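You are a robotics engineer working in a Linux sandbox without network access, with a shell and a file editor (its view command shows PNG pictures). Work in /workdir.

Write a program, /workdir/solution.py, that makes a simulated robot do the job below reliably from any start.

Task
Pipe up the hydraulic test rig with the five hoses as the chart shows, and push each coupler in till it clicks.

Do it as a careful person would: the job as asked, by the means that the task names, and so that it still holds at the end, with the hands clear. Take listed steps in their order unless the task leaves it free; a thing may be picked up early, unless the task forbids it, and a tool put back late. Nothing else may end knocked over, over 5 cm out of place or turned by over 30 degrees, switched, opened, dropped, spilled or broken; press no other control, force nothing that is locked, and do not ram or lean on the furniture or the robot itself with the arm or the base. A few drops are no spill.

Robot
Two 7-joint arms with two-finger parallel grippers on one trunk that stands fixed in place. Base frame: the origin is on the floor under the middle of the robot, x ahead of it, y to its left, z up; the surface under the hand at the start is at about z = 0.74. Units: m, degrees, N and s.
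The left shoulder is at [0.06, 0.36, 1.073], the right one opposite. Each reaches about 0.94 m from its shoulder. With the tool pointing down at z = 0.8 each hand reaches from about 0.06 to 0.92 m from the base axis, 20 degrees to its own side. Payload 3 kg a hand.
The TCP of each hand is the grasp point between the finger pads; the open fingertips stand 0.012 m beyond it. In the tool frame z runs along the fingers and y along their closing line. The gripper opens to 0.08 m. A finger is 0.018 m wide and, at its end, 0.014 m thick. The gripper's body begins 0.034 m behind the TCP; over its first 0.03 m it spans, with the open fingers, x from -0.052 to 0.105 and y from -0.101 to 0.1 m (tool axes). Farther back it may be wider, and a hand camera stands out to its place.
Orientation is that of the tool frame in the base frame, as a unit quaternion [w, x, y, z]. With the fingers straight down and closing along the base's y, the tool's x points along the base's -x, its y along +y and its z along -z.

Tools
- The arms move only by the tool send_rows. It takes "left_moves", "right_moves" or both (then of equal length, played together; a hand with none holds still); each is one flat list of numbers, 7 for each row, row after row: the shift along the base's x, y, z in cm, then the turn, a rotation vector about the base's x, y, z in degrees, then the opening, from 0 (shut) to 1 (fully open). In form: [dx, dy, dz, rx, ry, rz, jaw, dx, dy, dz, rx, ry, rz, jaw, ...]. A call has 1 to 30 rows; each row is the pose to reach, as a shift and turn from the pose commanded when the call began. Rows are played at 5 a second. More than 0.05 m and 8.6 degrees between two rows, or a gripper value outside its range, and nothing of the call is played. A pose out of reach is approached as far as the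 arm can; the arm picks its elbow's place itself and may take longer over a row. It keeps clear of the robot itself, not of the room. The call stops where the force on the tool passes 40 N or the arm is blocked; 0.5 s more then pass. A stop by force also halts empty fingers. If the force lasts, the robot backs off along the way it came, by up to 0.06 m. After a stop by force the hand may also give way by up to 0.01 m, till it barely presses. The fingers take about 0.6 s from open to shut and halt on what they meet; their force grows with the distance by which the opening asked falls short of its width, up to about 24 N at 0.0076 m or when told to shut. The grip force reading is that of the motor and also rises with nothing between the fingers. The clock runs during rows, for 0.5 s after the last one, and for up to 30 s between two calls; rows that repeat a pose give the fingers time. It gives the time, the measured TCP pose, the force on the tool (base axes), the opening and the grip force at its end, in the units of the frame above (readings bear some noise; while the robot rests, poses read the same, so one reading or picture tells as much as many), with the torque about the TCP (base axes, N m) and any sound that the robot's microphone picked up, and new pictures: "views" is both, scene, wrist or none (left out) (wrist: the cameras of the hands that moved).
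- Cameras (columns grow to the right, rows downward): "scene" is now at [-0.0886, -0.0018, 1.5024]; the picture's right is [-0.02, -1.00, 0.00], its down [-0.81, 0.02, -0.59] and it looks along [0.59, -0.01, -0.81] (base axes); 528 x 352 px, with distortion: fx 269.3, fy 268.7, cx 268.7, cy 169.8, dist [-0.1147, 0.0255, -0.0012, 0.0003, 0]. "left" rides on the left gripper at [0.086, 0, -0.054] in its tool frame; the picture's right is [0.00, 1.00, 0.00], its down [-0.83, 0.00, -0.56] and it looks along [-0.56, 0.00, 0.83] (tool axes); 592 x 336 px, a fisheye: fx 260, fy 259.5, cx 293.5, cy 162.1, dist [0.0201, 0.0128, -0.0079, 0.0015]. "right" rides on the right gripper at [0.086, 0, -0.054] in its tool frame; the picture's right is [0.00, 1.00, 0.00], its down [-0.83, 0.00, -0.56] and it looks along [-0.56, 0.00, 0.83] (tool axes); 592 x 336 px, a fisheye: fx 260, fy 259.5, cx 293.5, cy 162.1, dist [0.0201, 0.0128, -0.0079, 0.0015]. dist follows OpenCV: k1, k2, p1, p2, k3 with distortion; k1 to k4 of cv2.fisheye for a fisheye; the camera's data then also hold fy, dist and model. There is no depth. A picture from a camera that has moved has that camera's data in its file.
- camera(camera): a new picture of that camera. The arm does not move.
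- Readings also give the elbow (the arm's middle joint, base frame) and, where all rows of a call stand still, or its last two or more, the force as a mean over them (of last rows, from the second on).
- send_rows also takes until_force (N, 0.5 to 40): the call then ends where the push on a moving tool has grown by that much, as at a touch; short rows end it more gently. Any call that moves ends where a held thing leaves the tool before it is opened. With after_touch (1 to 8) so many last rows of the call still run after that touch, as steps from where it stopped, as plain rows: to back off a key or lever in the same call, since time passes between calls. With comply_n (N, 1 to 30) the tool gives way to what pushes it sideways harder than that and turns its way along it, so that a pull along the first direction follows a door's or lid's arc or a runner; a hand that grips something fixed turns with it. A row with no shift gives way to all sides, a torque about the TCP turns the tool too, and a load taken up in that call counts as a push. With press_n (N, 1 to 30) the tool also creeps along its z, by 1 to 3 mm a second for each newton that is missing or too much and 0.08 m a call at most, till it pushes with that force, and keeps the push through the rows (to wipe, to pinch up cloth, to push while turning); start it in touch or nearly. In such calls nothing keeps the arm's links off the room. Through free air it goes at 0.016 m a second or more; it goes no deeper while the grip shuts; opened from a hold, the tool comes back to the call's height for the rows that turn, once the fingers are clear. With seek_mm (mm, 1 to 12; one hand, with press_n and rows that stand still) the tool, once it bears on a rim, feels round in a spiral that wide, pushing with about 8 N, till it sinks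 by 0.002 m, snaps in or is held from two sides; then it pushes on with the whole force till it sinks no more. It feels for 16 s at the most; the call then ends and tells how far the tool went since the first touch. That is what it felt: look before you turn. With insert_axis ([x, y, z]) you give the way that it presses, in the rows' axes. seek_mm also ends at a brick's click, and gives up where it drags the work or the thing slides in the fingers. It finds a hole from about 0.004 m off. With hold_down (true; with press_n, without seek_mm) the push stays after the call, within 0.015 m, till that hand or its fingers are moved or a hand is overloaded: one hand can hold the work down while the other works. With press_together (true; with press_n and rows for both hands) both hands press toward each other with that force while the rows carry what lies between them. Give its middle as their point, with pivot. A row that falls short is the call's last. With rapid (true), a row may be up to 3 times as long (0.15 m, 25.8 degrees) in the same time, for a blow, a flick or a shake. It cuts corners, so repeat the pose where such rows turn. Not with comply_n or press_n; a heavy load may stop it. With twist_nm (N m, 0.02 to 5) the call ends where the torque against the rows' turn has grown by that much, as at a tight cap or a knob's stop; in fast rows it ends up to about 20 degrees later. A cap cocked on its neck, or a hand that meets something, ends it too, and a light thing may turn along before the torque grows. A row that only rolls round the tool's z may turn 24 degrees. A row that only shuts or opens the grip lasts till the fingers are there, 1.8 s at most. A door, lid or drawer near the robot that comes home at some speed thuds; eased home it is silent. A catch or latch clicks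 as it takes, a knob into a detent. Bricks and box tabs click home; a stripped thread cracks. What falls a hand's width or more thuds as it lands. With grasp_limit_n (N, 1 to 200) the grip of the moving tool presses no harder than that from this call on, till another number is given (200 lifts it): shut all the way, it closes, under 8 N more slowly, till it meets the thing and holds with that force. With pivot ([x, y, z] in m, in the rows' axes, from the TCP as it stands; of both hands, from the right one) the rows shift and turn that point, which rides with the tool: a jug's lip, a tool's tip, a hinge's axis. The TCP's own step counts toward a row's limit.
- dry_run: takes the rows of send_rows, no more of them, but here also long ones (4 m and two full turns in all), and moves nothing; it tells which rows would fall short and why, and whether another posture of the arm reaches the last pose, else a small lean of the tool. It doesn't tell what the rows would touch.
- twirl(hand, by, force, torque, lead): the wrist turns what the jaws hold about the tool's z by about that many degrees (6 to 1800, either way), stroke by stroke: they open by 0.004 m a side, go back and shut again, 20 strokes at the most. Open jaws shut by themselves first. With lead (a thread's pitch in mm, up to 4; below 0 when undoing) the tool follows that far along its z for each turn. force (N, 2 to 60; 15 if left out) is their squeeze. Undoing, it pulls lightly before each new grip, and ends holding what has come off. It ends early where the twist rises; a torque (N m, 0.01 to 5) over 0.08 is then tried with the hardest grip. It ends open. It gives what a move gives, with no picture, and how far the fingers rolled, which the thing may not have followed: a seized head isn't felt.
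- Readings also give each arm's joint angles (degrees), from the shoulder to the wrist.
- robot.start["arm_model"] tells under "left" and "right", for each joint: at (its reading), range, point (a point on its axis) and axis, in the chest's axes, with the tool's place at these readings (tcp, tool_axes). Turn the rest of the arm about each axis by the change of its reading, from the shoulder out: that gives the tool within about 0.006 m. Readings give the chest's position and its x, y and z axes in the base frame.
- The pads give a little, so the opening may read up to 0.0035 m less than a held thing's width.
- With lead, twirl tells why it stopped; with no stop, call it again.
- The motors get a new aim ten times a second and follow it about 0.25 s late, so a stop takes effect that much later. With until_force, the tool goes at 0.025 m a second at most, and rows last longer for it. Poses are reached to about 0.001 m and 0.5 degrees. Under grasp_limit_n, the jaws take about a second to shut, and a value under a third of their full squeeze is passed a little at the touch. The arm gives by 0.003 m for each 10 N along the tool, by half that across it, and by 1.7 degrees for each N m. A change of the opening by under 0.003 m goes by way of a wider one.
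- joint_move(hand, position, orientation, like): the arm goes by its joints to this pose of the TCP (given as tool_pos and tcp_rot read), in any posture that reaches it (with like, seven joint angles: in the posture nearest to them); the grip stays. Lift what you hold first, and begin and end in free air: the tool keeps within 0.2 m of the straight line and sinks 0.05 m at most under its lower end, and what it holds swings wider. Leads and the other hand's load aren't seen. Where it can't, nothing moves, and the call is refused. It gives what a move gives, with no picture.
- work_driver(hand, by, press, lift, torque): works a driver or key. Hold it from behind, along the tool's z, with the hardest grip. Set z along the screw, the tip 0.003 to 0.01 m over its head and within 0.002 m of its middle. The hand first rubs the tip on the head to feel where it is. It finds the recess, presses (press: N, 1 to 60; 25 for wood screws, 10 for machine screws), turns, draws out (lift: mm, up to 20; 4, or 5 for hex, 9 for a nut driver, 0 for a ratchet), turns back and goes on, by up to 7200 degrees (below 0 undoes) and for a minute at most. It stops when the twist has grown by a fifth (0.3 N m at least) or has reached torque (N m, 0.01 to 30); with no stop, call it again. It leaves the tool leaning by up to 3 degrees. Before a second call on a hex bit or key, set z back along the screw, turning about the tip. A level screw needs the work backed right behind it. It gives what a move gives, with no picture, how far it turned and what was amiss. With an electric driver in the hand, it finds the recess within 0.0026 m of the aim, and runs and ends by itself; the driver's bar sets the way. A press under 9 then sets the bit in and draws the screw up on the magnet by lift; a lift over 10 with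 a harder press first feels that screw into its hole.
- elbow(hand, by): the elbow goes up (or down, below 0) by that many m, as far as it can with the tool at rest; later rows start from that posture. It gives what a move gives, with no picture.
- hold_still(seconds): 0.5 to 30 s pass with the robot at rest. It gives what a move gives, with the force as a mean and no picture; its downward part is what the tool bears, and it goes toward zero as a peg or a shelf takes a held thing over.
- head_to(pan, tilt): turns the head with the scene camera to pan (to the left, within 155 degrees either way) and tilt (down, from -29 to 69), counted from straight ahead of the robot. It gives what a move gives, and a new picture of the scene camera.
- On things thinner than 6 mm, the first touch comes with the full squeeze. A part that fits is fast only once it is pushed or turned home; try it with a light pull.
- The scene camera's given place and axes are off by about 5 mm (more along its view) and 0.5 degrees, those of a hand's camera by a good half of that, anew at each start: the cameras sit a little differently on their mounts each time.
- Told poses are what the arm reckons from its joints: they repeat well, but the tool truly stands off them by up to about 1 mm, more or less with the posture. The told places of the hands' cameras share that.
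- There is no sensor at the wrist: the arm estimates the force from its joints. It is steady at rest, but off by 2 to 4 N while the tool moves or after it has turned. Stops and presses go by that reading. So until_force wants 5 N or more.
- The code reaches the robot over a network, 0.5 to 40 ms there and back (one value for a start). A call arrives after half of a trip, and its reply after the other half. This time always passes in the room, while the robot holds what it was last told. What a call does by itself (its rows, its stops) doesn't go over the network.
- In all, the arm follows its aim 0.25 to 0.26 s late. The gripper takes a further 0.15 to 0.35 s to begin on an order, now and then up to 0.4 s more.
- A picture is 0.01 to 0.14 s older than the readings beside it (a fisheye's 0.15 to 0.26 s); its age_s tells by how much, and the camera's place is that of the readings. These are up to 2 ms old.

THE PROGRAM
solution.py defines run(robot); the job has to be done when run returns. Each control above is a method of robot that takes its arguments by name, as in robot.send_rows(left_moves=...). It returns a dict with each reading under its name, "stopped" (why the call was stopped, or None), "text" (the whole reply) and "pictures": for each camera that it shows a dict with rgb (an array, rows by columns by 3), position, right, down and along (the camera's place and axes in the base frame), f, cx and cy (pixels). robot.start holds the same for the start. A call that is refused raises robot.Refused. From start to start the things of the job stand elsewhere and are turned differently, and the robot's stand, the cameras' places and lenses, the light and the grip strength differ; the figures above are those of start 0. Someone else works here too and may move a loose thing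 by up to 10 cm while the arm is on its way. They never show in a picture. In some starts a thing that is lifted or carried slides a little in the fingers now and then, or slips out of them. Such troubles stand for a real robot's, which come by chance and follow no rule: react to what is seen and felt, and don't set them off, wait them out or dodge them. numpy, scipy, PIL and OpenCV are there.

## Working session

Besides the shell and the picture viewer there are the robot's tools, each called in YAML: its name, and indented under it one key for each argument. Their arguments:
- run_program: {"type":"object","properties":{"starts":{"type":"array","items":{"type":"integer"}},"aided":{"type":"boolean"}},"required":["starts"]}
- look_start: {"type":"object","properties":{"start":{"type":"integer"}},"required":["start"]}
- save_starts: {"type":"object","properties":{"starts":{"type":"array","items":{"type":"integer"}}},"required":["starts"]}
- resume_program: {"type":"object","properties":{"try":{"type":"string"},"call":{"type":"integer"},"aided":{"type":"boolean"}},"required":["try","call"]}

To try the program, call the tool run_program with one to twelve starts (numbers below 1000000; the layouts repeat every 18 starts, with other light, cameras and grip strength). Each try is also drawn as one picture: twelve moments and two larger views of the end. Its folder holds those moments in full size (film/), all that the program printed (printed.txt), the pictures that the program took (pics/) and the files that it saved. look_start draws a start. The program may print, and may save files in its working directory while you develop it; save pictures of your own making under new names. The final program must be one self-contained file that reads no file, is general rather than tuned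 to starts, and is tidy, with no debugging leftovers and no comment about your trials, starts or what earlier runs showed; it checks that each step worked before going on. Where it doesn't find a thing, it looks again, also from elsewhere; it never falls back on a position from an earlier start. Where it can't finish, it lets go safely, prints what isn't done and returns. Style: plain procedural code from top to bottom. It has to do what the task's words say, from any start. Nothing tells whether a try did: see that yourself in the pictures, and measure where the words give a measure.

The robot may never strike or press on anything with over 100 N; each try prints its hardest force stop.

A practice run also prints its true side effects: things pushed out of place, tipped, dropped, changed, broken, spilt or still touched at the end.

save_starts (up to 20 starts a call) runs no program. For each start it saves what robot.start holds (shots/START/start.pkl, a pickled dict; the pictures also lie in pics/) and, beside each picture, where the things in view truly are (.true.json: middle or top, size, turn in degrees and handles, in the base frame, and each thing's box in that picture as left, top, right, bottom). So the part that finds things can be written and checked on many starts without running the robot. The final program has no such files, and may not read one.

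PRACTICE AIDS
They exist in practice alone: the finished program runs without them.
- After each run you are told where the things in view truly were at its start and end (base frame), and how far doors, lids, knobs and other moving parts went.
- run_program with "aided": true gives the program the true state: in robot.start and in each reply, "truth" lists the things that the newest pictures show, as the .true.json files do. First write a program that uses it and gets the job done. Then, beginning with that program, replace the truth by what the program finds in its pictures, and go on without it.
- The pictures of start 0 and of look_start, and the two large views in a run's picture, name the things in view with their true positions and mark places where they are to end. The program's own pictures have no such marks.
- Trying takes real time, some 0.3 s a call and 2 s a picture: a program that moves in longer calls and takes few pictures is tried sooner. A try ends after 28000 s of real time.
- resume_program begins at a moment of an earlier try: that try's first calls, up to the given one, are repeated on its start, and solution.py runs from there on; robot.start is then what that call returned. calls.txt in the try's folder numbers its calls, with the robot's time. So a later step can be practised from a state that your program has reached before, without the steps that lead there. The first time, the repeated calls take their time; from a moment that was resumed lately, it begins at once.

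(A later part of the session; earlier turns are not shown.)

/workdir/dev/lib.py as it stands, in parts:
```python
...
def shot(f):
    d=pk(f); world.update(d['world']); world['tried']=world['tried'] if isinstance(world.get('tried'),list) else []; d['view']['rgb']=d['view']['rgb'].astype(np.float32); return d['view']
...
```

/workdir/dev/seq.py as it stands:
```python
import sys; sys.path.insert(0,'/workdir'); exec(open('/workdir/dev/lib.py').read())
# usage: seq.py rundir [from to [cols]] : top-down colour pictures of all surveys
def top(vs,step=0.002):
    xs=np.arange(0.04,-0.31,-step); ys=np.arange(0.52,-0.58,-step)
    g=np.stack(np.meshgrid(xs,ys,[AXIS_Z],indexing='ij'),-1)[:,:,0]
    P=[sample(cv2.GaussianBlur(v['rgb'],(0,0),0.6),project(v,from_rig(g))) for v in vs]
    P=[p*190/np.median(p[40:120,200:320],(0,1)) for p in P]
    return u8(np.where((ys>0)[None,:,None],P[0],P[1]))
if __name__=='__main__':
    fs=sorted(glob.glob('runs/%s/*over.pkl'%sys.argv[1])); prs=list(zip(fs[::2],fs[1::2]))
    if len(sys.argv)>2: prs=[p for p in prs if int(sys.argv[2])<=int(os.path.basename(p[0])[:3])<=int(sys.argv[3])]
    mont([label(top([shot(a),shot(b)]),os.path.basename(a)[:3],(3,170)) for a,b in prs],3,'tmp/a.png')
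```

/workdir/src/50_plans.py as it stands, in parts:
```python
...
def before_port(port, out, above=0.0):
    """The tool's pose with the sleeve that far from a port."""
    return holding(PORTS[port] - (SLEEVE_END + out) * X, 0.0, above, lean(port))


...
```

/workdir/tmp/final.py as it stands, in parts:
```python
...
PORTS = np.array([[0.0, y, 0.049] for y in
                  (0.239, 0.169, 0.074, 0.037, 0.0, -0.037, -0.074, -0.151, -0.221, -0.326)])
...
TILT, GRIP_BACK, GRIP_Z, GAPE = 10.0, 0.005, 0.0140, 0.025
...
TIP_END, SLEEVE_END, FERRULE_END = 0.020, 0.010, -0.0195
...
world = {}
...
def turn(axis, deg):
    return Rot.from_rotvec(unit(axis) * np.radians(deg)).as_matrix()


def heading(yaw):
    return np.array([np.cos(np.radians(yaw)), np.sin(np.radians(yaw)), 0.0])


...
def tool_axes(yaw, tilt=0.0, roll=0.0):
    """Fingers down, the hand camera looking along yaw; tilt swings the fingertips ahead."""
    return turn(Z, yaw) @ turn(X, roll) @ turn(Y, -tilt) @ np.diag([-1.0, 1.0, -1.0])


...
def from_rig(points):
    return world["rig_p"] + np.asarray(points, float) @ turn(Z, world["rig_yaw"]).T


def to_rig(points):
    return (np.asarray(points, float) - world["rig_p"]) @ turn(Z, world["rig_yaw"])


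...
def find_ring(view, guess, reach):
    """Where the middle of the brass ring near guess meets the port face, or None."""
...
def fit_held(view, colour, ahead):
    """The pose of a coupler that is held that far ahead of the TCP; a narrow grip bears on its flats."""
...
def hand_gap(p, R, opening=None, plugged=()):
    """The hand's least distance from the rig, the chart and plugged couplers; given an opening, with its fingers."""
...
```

```bash
cd /workdir && cat > tmp/q2.py <<'E'
__name__='y'; exec(open('/workdir/dev/fin.py').read())
v=shot('runs/032_start104/047_held_blue.pkl'); p,R,m=fit_held(v,'blue',.0059); port=0
ring=find_ring(v,from_rig(PORTS[port]),.005); tip=(p+TIP_END*R[:,0]-v['tool_p'])@v['tool_R']; rise=np.degrees(np.arcsin(R[:,0]@v['tool_R']@tool_axes(0,TILT)[2])); print(m,rise,tip)
for left in range(8):
    tool=before_port(port,0)[1]@turn(Y,rise-left); P=ring-tool@tip+(TIP_END-SLEEVE_END)*heading(world['rig_yaw'])
    print(left,(1000*to_rig(P)).round(1),round(1000*hand_gap(P,tool,.014),1),round(1000*hand_gap(P,tool),1))
E
python3 tmp/q2.py; grep -h "\] rise" runs/02[2-5]*/log.txt runs/03*/log.txt | awk '{print $NF}' | sort | uniq -c | tr '\n' ' '; grep -h -A3 "\] rise.* left [3-7]" runs/02[2-5]*/log.txt runs/03*/log.txt | grep -E "rise|depth" | cut -c1-70 | paste - - | head -20
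```

```text
1.6180482786385244 5.112644517529315 [-0.02442726  0.00002894  0.01018877]
0 [-15.2 240.1  55.8] -4.0 -4.0
1 [-15.3 240.1  55.3] -3.6 -3.6
2 [-15.5 240.1  54.9] -3.2 -3.2
3 [-15.6 240.1  54.4] -2.8 -2.8
4 [-15.7 240.1  54. ] -2.5 -2.5
5 [-15.8 240.1  53.5] -2.2 -2.2
6 [-15.9 240.1  53.1] -1.9 -1.9
7 [-16.  240.1  52.6] -1.6 -1.6
    523 0       5 1       2 2       5 3       1 4       1 7 [487 c272] rise 6.7 left 3	[492 c274] depth [10.2 -0.5  0.7] True  it sank and bears again, or i
[47 c32] rise 2.7 left 3	[53 c34] depth [10.2  0.6  0.8] True  it sank and bears again, or i
[46 c33] rise 4.6 left 3	[54 c35] depth [10.6 -0.2  2.7] True  it sank and bears again, or i
[318 c178] rise 6.9 left 3	[331 c180] depth [ 9.7 -0.6  0.5] True  it sank and bears again, or i
[126 c80] rise 6.9 left 4	[132 c82] depth [11.3  0.9  0.7] True  it sank and bears again, or i
[71 c47] rise 7.8 left 7	[82 c49] depth [ 4.9 -0.1  1. ] False  it sank and bears again, or i
[50 c34] rise 2.8 left 3	[59 c36] depth [10.1  0.2  2.3] True  it sank and bears again, or i
```

run_program:
  starts: [102,104,5,9,16]
  aided: true

```text
start 102: the program ran to its end; ended at 995 s after 495 calls; force stops 0; side effects: none; picture: runs/034_start102/film.png
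truly, at the start (base frame, m): blue hose middle [0.32, 0.189, 0.744]; blue hose coupler middle [0.323, 0.339, 0.746], turned 52.0 degrees; blue hose coupler middle [0.317, 0.039, 0.746], turned 56.0 degrees; red hose middle [0.442, 0.122, 0.744]; red hose coupler middle [0.473, 0.258, 0.746], turned 14.0 degrees; red hose coupler middle [0.411, -0.015, 0.746], turned 125.0 degrees; yellow hose middle [0.484, -0.354, 0.744]; yellow hose coupler middle [0.45, -0.213, 0.746], turned 74.0 degrees; yellow hose coupler middle [0.518, -0.495, 0.746], turned 65.0 degrees; green hose middle [0.423, 0.158, 0.745]; green hose coupler middle [0.393, 0.31, 0.746], turned -176.0 degrees; green hose coupler middle [0.452, 0.006, 0.747], turned -58.0 degrees; black hose middle [0.414, -0.226, 0.744]; black hose coupler middle [0.468, -0.055, 0.746], turned 47.0 degrees; black hose coupler middle [0.359, -0.398, 0.746], turned 78.0 degrees; hose chart middle [0.748, -0.044, 0.873], turned -90.0 degrees
truly, at the end (base frame, m): blue hose middle [0.431, 0.108, 0.777]; blue hose coupler middle [0.501, 0.03, 0.79], turned 82.0 degrees; blue hose coupler middle [0.501, 0.195, 0.79], turned 112.0 degrees; red hose middle [0.432, 0.069, 0.787]; red hose coupler middle [0.501, 0.125, 0.79], turned 69.0 degrees; red hose coupler middle [0.5, -0.007, 0.79], turned 86.0 degrees; yellow hose middle [0.432, -0.128, 0.779]; yellow hose coupler middle [0.501, -0.044, 0.79], turned -91.0 degrees; yellow hose coupler middle [0.5, -0.195, 0.79], turned -35.0 degrees; green hose middle [0.431, -0.174, 0.786]; green hose coupler middle [0.5, -0.264, 0.79], turned 88.0 degrees; green hose coupler middle [0.5, -0.081, 0.79], turned 91.0 degrees; black hose middle [0.436, -0.246, 0.776]; black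 hose coupler middle [0.501, -0.37, 0.79], turned 90.0 degrees; black hose coupler middle [0.5, -0.118, 0.79], turned 90.0 degrees; hose chart middle [0.748, -0.044, 0.873], turned -90.0 degrees
All ten couplers are in.

start 104: the program ran to its end; ended at 879 s after 444 calls; force stops 0; side effects: yellow hose b on the floor; picture: runs/034_start104/film.png
truly, at the start (base frame, m): blue hose middle [0.428, 0.192, 0.744]; blue hose coupler middle [0.407, 0.341, 0.746], turned 118.0 degrees; blue hose coupler middle [0.434, 0.041, 0.746], turned 108.0 degrees; red hose middle [0.548, 0.157, 0.744]; red hose coupler middle [0.586, 0.29, 0.746], turned 10.0 degrees; red hose coupler middle [0.526, 0.016, 0.746], turned 92.0 degrees; yellow hose middle [0.465, -0.254, 0.744]; yellow hose coupler middle [0.471, -0.109, 0.746], turned 38.0 degrees; yellow hose coupler middle [0.46, -0.399, 0.746], turned 25.0 degrees; green hose middle [0.404, -0.003, 0.744]; green hose coupler middle [0.36, 0.144, 0.746], turned 95.0 degrees; green hose coupler middle [0.424, -0.157, 0.746], turned 81.0 degrees; black hose middle [0.484, -0.425, 0.744]; black hose coupler middle [0.448, -0.249, 0.746], turned 95.0 degrees; black hose coupler middle [0.512, -0.603, 0.746], turned 106.0 degrees; hose chart middle [0.861, -0.13, 0.873], turned -89.0 degrees
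truly, at the end (base frame, m): blue hose middle [0.482, 0.105, 0.777]; blue hose coupler middle [0.551, 0.03, 0.79], turned -86.0 degrees; blue hose coupler middle [0.551, 0.195, 0.79], turned 131.0 degrees; red hose middle [0.484, 0.069, 0.782]; red hose coupler middle [0.55, 0.125, 0.789], turned 86.0 degrees; red hose coupler middle [0.551, -0.007, 0.79], turned 12.0 degrees; green hose middle [0.482, -0.179, 0.782]; green hose coupler middle [0.55, -0.265, 0.791], turned -91.0 degrees; green hose coupler middle [0.551, -0.081, 0.79], turned -87.0 degrees; black hose middle [0.482, -0.243, 0.781]; black hose coupler middle [0.55, -0.118, 0.791], turned -19.0 degrees; black hose coupler middle [0.55, -0.37, 0.79], turned -92.0 degrees
Trying anew: the blue coupler has slid in the fingers
Not connected: A, UP

start 5: the program ran to its end; ended at 967 s after 504 calls; force stops 0; side effects: none; picture: runs/034_start5/film.png
truly, at the start (base frame, m): blue hose middle [0.406, 0.181, 0.744]; blue hose coupler middle [0.406, 0.331, 0.746], turned 53.0 degrees; blue hose coupler middle [0.406, 0.031, 0.746], turned 57.0 degrees; red hose middle [0.547, 0.216, 0.744]; red hose coupler middle [0.515, 0.353, 0.746], turned 104.0 degrees; red hose coupler middle [0.578, 0.078, 0.746], turned 116.0 degrees; yellow hose middle [0.566, -0.157, 0.744]; yellow hose coupler middle [0.557, -0.013, 0.746], turned 64.0 degrees; yellow hose coupler middle [0.575, -0.302, 0.746], turned 55.0 degrees; green hose middle [0.547, 0.201, 0.745]; green hose coupler middle [0.587, 0.349, 0.746], turned 151.0 degrees; green hose coupler middle [0.485, 0.059, 0.746], turned -22.0 degrees; black hose middle [0.456, -0.288, 0.744]; black hose coupler middle [0.43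, -0.11, 0.746], turned 70.0 degrees; black hose coupler middle [0.482, -0.466, 0.746], turned 104.0 degrees; hose chart middle [0.887, -0.105, 0.873], turned -80.0 degrees
truly, at the end (base frame, m): blue hose middle [0.53, 0.158, 0.778]; blue hose coupler middle [0.6, 0.08, 0.79], turned -53.0 degrees; blue hose coupler middle [0.6, 0.245, 0.79], turned -88.0 degrees; red hose middle [0.532, 0.1, 0.781]; red hose coupler middle [0.6, 0.175, 0.79], turned 167.0 degrees; red hose coupler middle [0.6, 0.043, 0.79], turned 90.0 degrees; yellow hose middle [0.533, -0.077, 0.778]; yellow hose coupler middle [0.6, 0.006, 0.79], turned -90.0 degrees; yellow hose coupler middle [0.6, -0.145, 0.789], turned -94.0 degrees; green hose middle [0.534, -0.129, 0.776]; green hose coupler middle [0.601, -0.215, 0.79], turned -90.0 degrees; green hose coupler middle [0.6, -0.031, 0.79], turned 5.0 degrees; black hose middle [0.533, -0.194, 0.784]; black hose coupler middle [0.601, -0.068, 0.79], turned -89.0 degrees; black hose coupler middle [0.6, -0.32, 0.79], turned -89.0 degrees; hose chart middle [0.887, -0.105, 0.873], turned -80.0 degrees
Trying anew: the right hand: stopped in row 10 (right hand): the held thing left the tool
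All ten couplers are in.

start 9: the program ran to its end; ended at 1180 s after 566 calls; force stops 0; side effects: none; picture: runs/034_start9/film.png
truly, at the start (base frame, m): blue hose middle [0.424, 0.201, 0.744]; blue hose coupler middle [0.42, 0.351, 0.746], turned 55.0 degrees; blue hose coupler middle [0.428, 0.051, 0.746], turned 59.0 degrees; red hose middle [0.592, 0.252, 0.744]; red hose coupler middle [0.658, 0.377, 0.746], turned 27.0 degrees; red hose coupler middle [0.549, 0.119, 0.746], turned 67.0 degrees; yellow hose middle [0.536, -0.251, 0.744]; yellow hose coupler middle [0.54, -0.106, 0.746], turned 59.0 degrees; yellow hose coupler middle [0.531, -0.396, 0.746], turned 50.0 degrees; green hose middle [0.466, 0.082, 0.744]; green hose coupler middle [0.449, 0.236, 0.746], turned 54.0 degrees; green hose coupler middle [0.482, -0.072, 0.746], turned 92.0 degrees; black hose middle [0.503, -0.341, 0.744]; black hose coupler middle [0.472, -0.163, 0.746], turned 75.0 degrees; black hose coupler middle [0.533, -0.518, 0.746], turned 105.0 degrees
truly, at the end (base frame, m): blue hose middle [0.53, 0.157, 0.782]; blue hose coupler middle [0.6, 0.245, 0.79], turned 85.0 degrees; blue hose coupler middle [0.6, 0.08, 0.79], turned -89.0 degrees; red hose middle [0.53, 0.11, 0.782]; red hose coupler middle [0.6, 0.043, 0.79], turned 90.0 degrees; red hose coupler middle [0.601, 0.175, 0.79], turned 90.0 degrees; yellow hose middle [0.54, -0.081, 0.775]; yellow hose coupler middle [0.601, 0.006, 0.79], turned 91.0 degrees; yellow hose coupler middle [0.6, -0.145, 0.79], turned 88.0 degrees; green hose middle [0.533, -0.129, 0.776]; green hose coupler middle [0.601, -0.031, 0.79], turned 94.0 degrees; green hose coupler middle [0.6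, -0.215, 0.79], turned 72.0 degrees; black hose middle [0.532, -0.195, 0.781]; black hose coupler middle [0.601, -0.068, 0.79], turned -84.0 degrees; black hose coupler middle [0.601, -0.32, 0.79], turned -90.0 degrees; hose chart middle [0.882, 0.039, 0.873], turned -91.0 degrees
Trying anew: the left hand: stopped in row 7 (left hand): the held thing left the tool
Trying anew: the blue coupler has slid in the fingers
All ten couplers are in.

start 16: the program ran to its end; ended at 769 s after 409 calls; force stops 0; side effects: black hose a on the floor; picture: runs/034_start16/film.png
truly, at the start (base frame, m): blue hose middle [0.334, 0.054, 0.744]; blue hose coupler middle [0.345, 0.203, 0.746], turned 49.0 degrees; blue hose coupler middle [0.324, -0.096, 0.746], turned 53.0 degrees; red hose middle [0.484, 0.236, 0.744]; red hose coupler middle [0.487, 0.376, 0.746], turned 42.0 degrees; red hose coupler middle [0.48, 0.096, 0.746], turned 55.0 degrees; yellow hose middle [0.487, -0.199, 0.744]; yellow hose coupler middle [0.482, -0.054, 0.746], turned 63.0 degrees; yellow hose coupler middle [0.493, -0.343, 0.746], turned 53.0 degrees; green hose middle [0.438, 0.162, 0.744]; green hose coupler middle [0.412, 0.315, 0.746], turned 58.0 degrees; green hose coupler middle [0.464, 0.009, 0.746], turned 95.0 degrees; black hose middle [0.431, -0.215, 0.744]; black hose coupler middle [0.405, -0.037, 0.746], turned 70.0 degrees; black hose coupler middle [0.456, -0.393, 0.746], turned 104.0 degrees
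truly, at the end (base frame, m): blue hose middle [0.482, 0.172, 0.784]; blue hose coupler middle [0.551, 0.08, 0.79], turned 74.0 degrees; blue hose coupler middle [0.55, 0.245, 0.79], turned -134.0 degrees; red hose middle [0.482, 0.102, 0.778]; red hose coupler middle [0.551, 0.043, 0.79], turned 90.0 degrees; red hose coupler middle [0.55, 0.175, 0.79], turned -86.0 degrees; yellow hose middle [0.482, -0.077, 0.78]; yellow hose coupler middle [0.55, -0.145, 0.79], turned 173.0 degrees; yellow hose coupler middle [0.55, 0.006, 0.79], turned 39.0 degrees; green hose middle [0.482, -0.129, 0.784]; green hose coupler middle [0.551, -0.215, 0.79], turned 175.0 degrees; green hose coupler middle [0.55, -0.031, 0.791], turned 89.0 degrees; hose chart middle [0.821, -0.113, 0.873], turned -98.0 degrees
Not connected: C, TIP
```

```bash
cd /workdir && ls runs | tail -12 && python3 dev/edge.py '034*' | tail -80
```

```text
031_start110
031_start111
032_start102
032_start104
032_start2
032_start8
033_start102
034_start102
034_start104
034_start16
034_start5
034_start9
034_start102 [-223, -188, -188, -187, -186, -186, -185, -175, -169, -168, -164, -164, -162, -162, -161]
034_start104 c362 63 relay r yel [-.213 -.062] at -218,-136,93 far [-.104 -.25 ] cost 12.2 => [] LOST yel
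034_start104 [-214, -213, -212, -187, -179, -178, -163, -162, -157, -147, 0]
/034_start16 c216 40 relay r bla [-.21 -.46] at -221,-405,107 far [-.124 -.146] cost 12.5 => [] LOST bla
/034_start16 [-210, -210, -197, -181, -180, -178, -177, -168, -163, -161, 0]
s/034_start5 [-219, -215, -211, -209, -202, -199, -193, -192, -185, -184, -173, -161, -152, -151, -140]
s/034_start9 c477 86 relay l blu [-.181 .089] at -206,137,-56 far [-.211 .36 ] cost 4.9 => [('blu', -249, 251, 90), ('blu', -154, -15, -75)] 
s/034_start9 [-249, -221, -220, -220, -205, -202, -196, -180, -177, -175, -174, -174, -172, -172, -171]
```

```bash
cd /workdir && cat src/50_plans.py
```

```text
# ---------------------------------------------------------------- planning

NO_PLAN = dict(cost=np.inf)
DETOUR = 4.0


def cheapest(plans):
    return min(plans, key=lambda plan: plan["cost"], default=NO_PLAN)


def holding(p, yaw, above=0.0, roll=0.0):
    """The tool's pose that holds a sleeve's middle over the point p of the rig's frame.

    In free air the hand leans away from a near shoulder, so that the elbow need not fold right up.
    """
    tcp = p + above * Z + turn(Z, yaw) @ turn(X, roll) @ [-GRIP_BACK, 0.0, GRIP_Z - AXIS_Z]
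    tcp, tool = rig_pose(*tcp, yaw, TILT, roll)
    outward = min((at_height(tcp - 0.3 * tool[:, 2] - shoulder(hand), 0.0) for hand in HANDS), key=norm)
    away = min(190 * (0.385 - norm(outward)), 250 * above, -450 * (p[0] + 0.105), 25.0)
    return tcp, turn(np.cross(Z, outward), max(away, 0.0)) @ tool


def lean(port):
    """How far the hand rolls about the coupler at a port, to keep aside of the tipper's barrel."""
    return 36.0 if PORT_NAMES[port] == "TIP" else 0.0


def before_port(port, out, above=0.0):
    """The tool's pose with the sleeve that far from a port."""
    return holding(PORTS[port] - (SLEEVE_END + out) * X, 0.0, above, lean(port))


def hands_for(*points):
    """The hands that may go to all these points while the other one is parked."""
    return [hand for hand in HANDS if all(p[1] > -0.15 if hand == "left" else p[1] < 0.20 for p in points)]


def whole_line(end):
    """Points 5 mm apart from the front of an end's sleeve back along its hose."""
    return np.r_[end["p"] + np.arange(0.01, -0.016, -0.005)[:, None] * heading(end["yaw"]), end["trail"]]


def in_loops(points, colours, margin=0.027):
    """Which points lie in or close by the loops that these hoses make once they are plugged in."""
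    inside = np.zeros(len(points), bool)
    for sides in [PORTS[world["chart"][colour], 1] for colour in colours]:
        inside |= (points[:, 0] > -0.113 - margin) & (np.abs(points[:, 1] - sides.mean()) < np.ptp(sides) / 2 + margin)
    return inside


def begun():
    return [colour for colour in COLOURS if ports_of(colour, True)]


def other_hoses(bench, colour):
    """Search trees of the places that all other hoses, and the plugged ones, cover.

    The brass and the shadows of this hose's own couplers are left out.
    """
    found = {}
    for other in COLOURS:
        level = bench if ports_of(other, False) else bench["loops"]
        points = level["corner"] + np.argwhere(covered_by(level, other)[::2, ::2]) / 500
        for end in ends_of(bench, colour):
            local = (points - end["p"][:2]) @ turn(Z, end["yaw"])[:2, :2]
            points = points[(np.abs(local) > [0.026, dict(yellow=0.008, black=0.014).get(other, 0.0)]).any(1)]
        if level is not bench:
            points = points[in_loops(points, [other])]
        lines = [np.r_[[end["p"] + TIP_END * heading(end["yaw"])], whole_line(end)] for end in ends_of(bench, other)]
        found[other] = np.concatenate([points] + [np.repeat(line[:, :2], 3, 0) for line in lines])
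    far_off = np.full((3, 2), 9.0)
    return {name: cKDTree(np.concatenate([far_off] + [found[other] for other in colours if other != colour]))
            for name, colours in (("all", COLOURS), ("plugged", begun()))}


def room_at(others, points, which="all"):
    """How far points are from the other hoses; stray specks do not count."""
    return others[which].query(np.asarray(points)[..., :2], 3)[0][..., -1]


def grip_cost(hand, p, yaw):
    """The cost of setting the fingers down where they have been before, or in a loop that a hose would wind round."""
    count = sum(hand == before and norm((p - place)[:2]) < 0.015 and abs(wrap(yaw - turned)) < 20
                for before, place, turned in world["tried"])
    enclosed = in_loops(p[None], [colour for colour in COLOURS if not ports_of(colour, False)], -0.005)[0]
    return (0.0, 3.0, 12.0, np.inf)[min(count, 3)] + 15.0 * enclosed


def grip_room(others, p, yaw):
    """The free room round the open fingers at a coupler; below zero where the hand cannot go."""
    if finger_gap(holding(p, yaw)) < 0.006 or p[0] < BENCH_FRONT + 0.008:
        return -1.0
    return float(room_at(others, p + patch(range(-14, 7, 4), range(-27, 28, 3)) @ turn(Z, yaw).T).min())


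def can_grip(end, others):
    return end["score"] > 0 and grip_room(others, end["p"], end["yaw"]) > 0.003


def crowding(others, p, yaw):
    """From 0, where a coupler could be gripped with room to spare, to 1, where it could not."""
    return float(np.clip(1 - grip_room(others, p, yaw) / 0.035, 0, 1)) ** 2


def landings(others, colour, first, second, creep):
    """Where a hose's free end may lie while the first is in its port: (cost, place, yaw), best first.

    The bent hose works it farther from the rig by up to creep.
    """
    def place(depth):
        aside = np.sqrt((LENGTHS[colour] - 0.08) ** 2 - (depth - 0.07) ** 2) * np.sign(first - second)
        return np.array([-depth, PORTS[first, 1] + aside, AXIS_Z]), yaw_of([0.11 - depth, aside])

    depths = np.arange(0.16, 0.25, 0.02)
    crowds = np.array([crowding(others, *place(depth)) for depth in depths])
    found = [(12 * crowds[(depths >= depth) & (depths < depth + creep)].mean() + 15 * abs(depth - 0.165), *place(depth))
             for depth in depths[:4]]
    return sorted(found, key=lambda landing: landing[0])


def resting_places(others, colour):
    """Where to lay down a coupler so that it can be plugged in from there: (cost, place, yaw)."""
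    if colour in begun():
        return landings(others, colour, *ports_of(colour, True), *ports_of(colour, False), 0.03)
    found, home = [], PORTS[world["chart"][colour], 1].mean()
    for side, onward in itertools.product(np.arange(-0.46, 0.39, 0.04), (-1, 1)):
        for depth, yaw in ((0.16, 70.0 * onward), (0.185, 80.0 * onward), (0.21, 85.0 * onward)):
            p = np.array([-depth, side, AXIS_Z])
            if onward * side > -0.2:
                found.append((8 * crowding(others, p, yaw) + 20 * (depth - 0.16) + 6 * abs(side - home), p, yaw))
    return found


def stretching(places, colour, grip, tail):
    """Resting places, best first, for a hose that runs from grip to tail.

    A loose one is to end up stretched, or it might slide off the bench; turning it round takes a longer pull.
    """
    def slack(p, onward):
        needed = LENGTHS[colour] + (0.1 if onward * (tail[1] - grip[1]) > 0 else -0.04)
        return 0.0 if colour in begun() else max(0.0, needed - onward * (p[1] - tail[1]))

    places = [(cost + 100 * slack(p, np.sign(yaw)), p, yaw) for cost, p, yaw in places]
    return sorted(places, key=lambda place: place[0])


def way_up(p, yaw, high=OVER):
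    """From a grip on the bench up, and far enough from the rig to turn the hand."""
    return [holding(p, yaw), holding(p, yaw, OVER), holding(np.minimum(p, [-0.125, 9, 9]), yaw, high)]


def way_in(port):
    return [before_port(port, 0.05), before_port(port, -0.005)]


def way_draping(colour, port, p, past, pull=0.0):
    """The way to a port that carries a hanging hose past the place p, lets its tail settle and draws that back to p.

    It first pulls the hose by so much farther from the rig. At the end the hand leans so that its camera sees the tail.
    """
    high, top, roll = LENGTHS[colour] - 0.07, p + HANG * X + past * Y, lean(port) or 16 * np.sign(past)
    low = np.array([p[0] + 0.07, (top[1] + 2 * PORTS[port, 1]) / 3, AXIS_Z])
    return ([holding(top - pull * X, 0.0, high)] + [holding(top, 0.0, high - down) for down in np.linspace(0, 0.04, 8)]
            + [holding(low, 0.0, 0.12, lean(port)), holding(PORTS[port] - 0.08 * X, 0.0, 0.05, roll)])


def plan_second(end, first, port):
    """The cheapest way to take a lying end to its hose's second port, turned so that it makes a plain loop."""
    p, yaw = end["p"], end["yaw"]
    natural = 120 * np.sign(first - port)
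    between = np.array([min(p[0] / 2 - 0.05, -0.125), (p[1] + PORTS[port, 1]) / 2, AXIS_Z])
    way = [holding(p, yaw, 0.04), holding(between, (natural + wrap(yaw - natural)) / 2, 0.09, lean(port) / 2),
           before_port(port, 0.095, 0.05)]
    plans = []
    for hand in hands_for(p, PORTS[port]):
        q, cost = best_posture(hand, way_up(p, yaw)[:2] + way + way_in(port))
        cost += grip_cost(hand, p, yaw)
        plans.append(dict(step=connect, cost=cost, hand=hand, q=q, way=way, port=port, tail=p))
    return cheapest(plans)


def plan_first(end, others):
    """The cheapest way to plug in an end of a loose hose, trailing its other end to where it can be gripped."""
    colour, best = end["colour"], NO_PLAN
    rise, caught = way_up(end["p"], end["yaw"]), in_loops(end["trail"][-1:], begun()).any()
    if end["under"]:
        rise.append(holding(np.array([HANG - 0.17, end["p"][1], AXIS_Z]), 0.0, LENGTHS[colour] - 0.07))
    for first, second in itertools.permutations(world["chart"][colour]):
        for cost, p, yaw in landings(others, colour, first, second, 0.05)[:3]:
            if not hands_for(end["p"], PORTS[first]) or cost + 1 >= best["cost"]:
                break
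            cost += 2 * plan_second(dict(p=p, yaw=yaw + 15 * np.sign(yaw)), first, second)["cost"]
            for past, pull, doubt in ((0.11 * np.sign(yaw), 0.07, 0.0), (0.07 * np.sign(yaw), 0.03, 1.0)):
                if cost + doubt + 0.6 >= best["cost"]:
                    break
                way = rise + way_draping(colour, first, p, past, pull * caught)
                for hand in hands_for(end["p"], PORTS[first], p + past * Y):
                    q, effort = best_posture(hand, way + way_in(first))
                    effort += grip_cost(hand, end["p"], end["yaw"])
                    best = cheapest([best, dict(step=connect, cost=cost + doubt + effort, hand=hand, q=q, way=way[1:],
                                                port=first, tail=p, past=past)])
    return best


def plan_connect(end, others):
    """Plugs in an end from where it lies, if the fingers fit round its sleeve."""
    if not can_grip(end, others):
        return NO_PLAN
    done, free = ports_of(end["colour"], True), ports_of(end["colour"], False)
    room = grip_room(others, end["p"], end["yaw"])
    plan = plan_second(end, *done, *free) if done else plan_first(end, others)
    return dict(plan, cost=plan["cost"] + 2 * max(0.0, 1 - room / 0.012), grip=(end["p"], end["yaw"]))


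def way_swinging(end, k, yaw, askew, goal, goal_yaw):
    """The spot and the slack way for a grip on point k of a half plugged hose that bring its end to goal."""
    p, port = whole_line(end)[k], PORTS[ports_of(end["colour"], True)[0]]
    overhang = max(LENGTHS[end["colour"]] - norm(end["p"] - port), 0.0) if end["p"][0] < BENCH_FRONT else 0.0
    spot, spot_yaw = goal - (0.005 * (k - 2) + overhang) * heading(goal_yaw), goal_yaw + askew
    between = np.minimum(0.45 * (p + spot) + 0.1 * port, [-0.125, 9, AXIS_Z])
    return spot, [holding(p, yaw, 0.05), holding(between, yaw + wrap(spot_yaw - yaw) / 2, 0.09),
                  holding(spot, spot_yaw, 0.06), holding(spot, spot_yaw, 0.015)]


def lifting(end, k):
    """How high to lift a loose hose by point k, and where that draws its tail.

    It is lifted right out where dragging might sweep it or another one off the bench.
    """
    line, hanging = whole_line(end), LENGTHS[end["colour"]] - 0.005 * (k - 2)
    dragged = k < 12 and line[-1, 0] > BENCH_FRONT + 0.03 and end["under"] <= set(begun())
    high = OVER if dragged else max(hanging - 0.06, OVER)
    return high, line[k] + unit(line[-1] - line[k]) * min(norm(line[-1] - line[k]), hanging - 0.6 * high)


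def way_shifting(end, k, yaw, askew, goal, goal_yaw):
    """The spot and the way for a grip on point k of a loose hose that bring its end to goal.

    The end ahead of the fingers is carried clear of the bench and laid down backward, or it would curl round them.
    """
    behind, onward = 0.005 * (k - 2), np.sign(goal_yaw) * Y
    spot, beyond = goal - behind * onward, 0.7 * max(0.0, behind - 0.04) * onward
    spot_yaw = (goal_yaw if behind < 0.05 else yaw_of(onward)) + 180 * round(askew / 180)
    rise = way_up(whole_line(end)[k], yaw, lifting(end, k)[0])[1:]
    return spot, rise + [holding(spot + beyond, spot_yaw, max(0.08, behind + 0.03)),
                         holding(spot, spot_yaw, 0.05), holding(spot, spot_yaw, 0.015)]


def relay_grips(end, others):
    """Where the fingers fit round an end's sleeve or hose: (cost, hand, index on its line, yaw, askew)."""
    grips, line = [], whole_line(end)
    on_sleeve = (0, 2) if end["score"] > 0 else ()
    on_hose = range(9, min(len(line) - 2, 32 if end["colour"] in begun() else 22), 2)
    for k in (*on_sleeve, *on_hose):
        slant = 15 if k <= 2 else 30
        for askew in (0, 180, -slant, slant, 180 - slant, slant - 180):
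            yaw = wrap(yaw_of(line[max(k - 2, 0)] - line[k + 2]) + askew)
            room = grip_room(others, line[k], yaw) if abs(yaw) < 145 else 0.0
            for hand in hands_for(line[k]) if room > 0.003 else ():
                cost = (0.15 * k or 1.5) + abs(yaw) / 200 + (askew % 180 > 0) + 0.01 / room
                grips.append((cost + grip_cost(hand, line[k], yaw), hand, k, yaw, askew))
    return sorted(grips)


def plan_relay(end, others):
    """Grips an end that cannot be plugged from where it lies, or the hose behind it, and lays it elsewhere."""
    line, way_over = whole_line(end), way_swinging if end["colour"] in begun() else way_shifting
    free, usable, best = resting_places(others, end["colour"]), {}, NO_PLAN
    for first_cost, hand, k, yaw, askew in relay_grips(end, others)[:60]:
        places = stretching(free, end["colour"], line[k], lifting(end, k)[1])
        if first_cost + places[0][0] + 3 >= best["cost"] or best_posture(hand, way_up(line[k], yaw))[1] == np.inf:
            continue
        for cost, goal, goal_yaw in [place for place in places if hand in hands_for(place[1])][:3]:
            spot, way = way_over(end, k, yaw, askew, goal, goal_yaw)
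            if (*goal, goal_yaw) not in usable:
                laid = dict(end, p=goal, yaw=goal_yaw, score=1, under=set())
                usable[(*goal, goal_yaw)] = plan_connect(laid, others)["cost"]
            unturned = max((k - 2) / 16, 1 - abs(wrap(goal_yaw + askew - yaw)) / 60)
            in_vain = np.clip(unturned, 0, 1) * max(0.0, 1 - norm(spot - line[k]) / 0.06)
            cost += first_cost + min(usable[(*goal, goal_yaw)] / 2, 25.0) + 14 * in_vain
            if cost + 1 < best["cost"] and hand in hands_for(spot) and finger_gap(way[-1]) > 0.006:
                q, effort = best_posture(hand, way_up(line[k], yaw)[:2] + way)
                best = cheapest([best, dict(step=relay, cost=cost + effort, hand=hand, q=q, way=way,
                                            grip=(line[k], yaw), tail=line[-1])])
    return best


def plan_rake(end, others):
    """Draws an end that lies close to the rig away from it with shut fingers: from behind, or pressing on its hose."""
    rakes, line = [], whole_line(end)
    for k, pressing in itertools.product(range(2, len(line) - 2, 2), (False, True)):
        behind, along = 0.005 * (k - 2), unit(line[k + 2] - line[k - 2])
        if end["p"][0] < -0.145 or abs(along[0]) > 0.75 or (pressing and behind < 0.04):
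            continue
        clearance = (0.013 if behind < 0.03 else 0.009) + 0.016 * abs(along[0])
        edge = at_height(line[k], 0.0) + X * (-0.004 if pressing else clearance)
        starts = [(edge - tool_axes(0, tilt) @ [0.009, 0.0, FINGERTIP], tilt) for tilt in (15, 22, 28)]
        starts = [(tcp, tilt) for tcp, tilt in starts if finger_gap(rig_pose(*tcp, tilt=tilt), 0.0) > 0.003]
        for (tcp, tilt), depth in itertools.product(starts[:1], (0.08, 0.12, 0.145, 0.17, 0.2)):
            aside = np.sign(along[1]) * max(0.0, 0.05 - behind) * (tcp[0] < -0.02)
            goal = np.array([-depth, tcp[1] + aside, tcp[2]])
            room = room_at(others, np.linspace(tcp, goal - 0.01 * X, 30))
            swept = np.maximum.accumulate(room < 0.014).mean() * (depth + tcp[0])
            lag = 0.9 * max(0.0, behind - 0.03)
            lies = np.array([min(end["p"][0], lag - depth - 0.017), end["p"][1] + aside, AXIS_Z])
            crowd = crowding(others, lies, -np.sign(along[1]) * np.clip(140 - 1150 * behind, 35, 120))
            cost = 30 * abs(behind - 0.04) + 1.5 * pressing + tilt / 20 + 4 * (room[0] < 0.02) + 40 * swept + 6 * crowd
            cost += 20 * abs(depth - max(0.16, 0.14 + 0.4 * behind)) + 10 * (depth < 0.1)
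            if depth + tcp[0] > 0.03 and room_at(others, np.linspace(tcp, goal, 30), "plugged").min() > 0.014:
                for hand in hands_for(tcp, goal):
                    extra = grip_cost(hand, tcp, 0.0) + 0.3 * ((hand == "left") != (tcp[1] > 0))
                    rakes.append((cost + extra, hand, tcp, goal, tilt, pressing))
    for cost, hand, tcp, goal, tilt, pressing in sorted(rakes, key=lambda option: option[0])[:24]:
        way = [rig_pose(*p, tilt=tilt) for p in (tcp + 0.17 * Z - 0.02 * X, tcp + 0.11 * Z, tcp + 0.012 * Z, goal)]
        if min(finger_gap(pose, 0.0) for pose in poses_along(way, 0.015, 8)) > 0.003:
            q, effort = best_posture(hand, way + [rig_pose(*goal + 0.15 * Z, tilt=TILT)])
            if effort < np.inf:
                return dict(step=rake, cost=cost + effort + 1, hand=hand, q=q, way=way, grip=(tcp, 0.0),
                            pressing=pressing)
    return NO_PLAN


def crossing_over(bench, end):
    """The colours of the hoses that cross over this end's hose."""
    cover = on_map(bench, end["trail"][2:-4])
    hidden = cover[cover[:, COLOURS.index(end["colour"])] < 0.25]
    return {colour for k, colour in enumerate(COLOURS) if (hidden[:, k] > 0.5).any()}


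def hindrance(bench, colour):
    """A cost for starting on a hose under a loose one, or whose loop will cover one; less if it might fall."""
    loose = set(COLOURS) - {colour, *begun()}
    cost = 3.0 * any(crossing_over(bench, end) & loose for end in ends_of(bench, colour))
    cost -= 9.0 * any(whole_line(end)[:, 0].min() < BENCH_FRONT + 0.008 for end in ends_of(bench, colour))
    for lines in [[whole_line(end)[6:12] for end in ends_of(bench, other)] for other in loose]:
        now, then = [sum(in_loops(line, colours).any() for line in lines) for colours in (begun(), begun() + [colour])]
        cost += 2.0 * (then - now) + 10.0 * (then == len(lines) > now)
    return cost


def plan_hose(bench, colour, planners):
    """The cheapest of these planners' steps for one hose."""
    plans, others = [], other_hoses(bench, colour)
    grippable = any(can_grip(end, others) for end in ends_of(bench, colour))
    for planner, end in itertools.product(planners, ends_of(bench, colour)):
        plan = planner(dict(end, under=crossing_over(bench, end)), others)
        if plan["cost"] < np.inf:
            extra = 6.0 * grippable if planner is plan_rake else 0.0 if colour in begun() else hindrance(bench, colour)
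            extra += DETOUR * (planner is not plan_connect) - 10.0 * (colour in begun())
            plans.append(dict(plan, end=end, others=others, cost=plan["cost"] + extra))
            dbg('  option', colour, plan['step'].__name__, end['p'][:2].round(3), end['yaw'], plan['hand'], plan.get('port'), 'cost %.1f' % plans[-1]['cost'])
    return cheapest(plans)


def plan_next(bench):
    """The best next step: a begun hose comes first, and plugging in before laying a hose ready."""
    best, loose = NO_PLAN, [colour for colour in COLOURS if colour not in begun()]
    for colours, planners, good_enough in ((begun(), [plan_connect], -4), (begun(), [plan_relay, plan_rake], 2),
                                           (loose, [plan_connect], DETOUR + 3), (loose, [plan_relay, plan_rake], 0)):
        best = cheapest([best] + [plan_hose(bench, colour, planners) for colour in colours])
        if best["cost"] < good_enough:
            break
    return best
```

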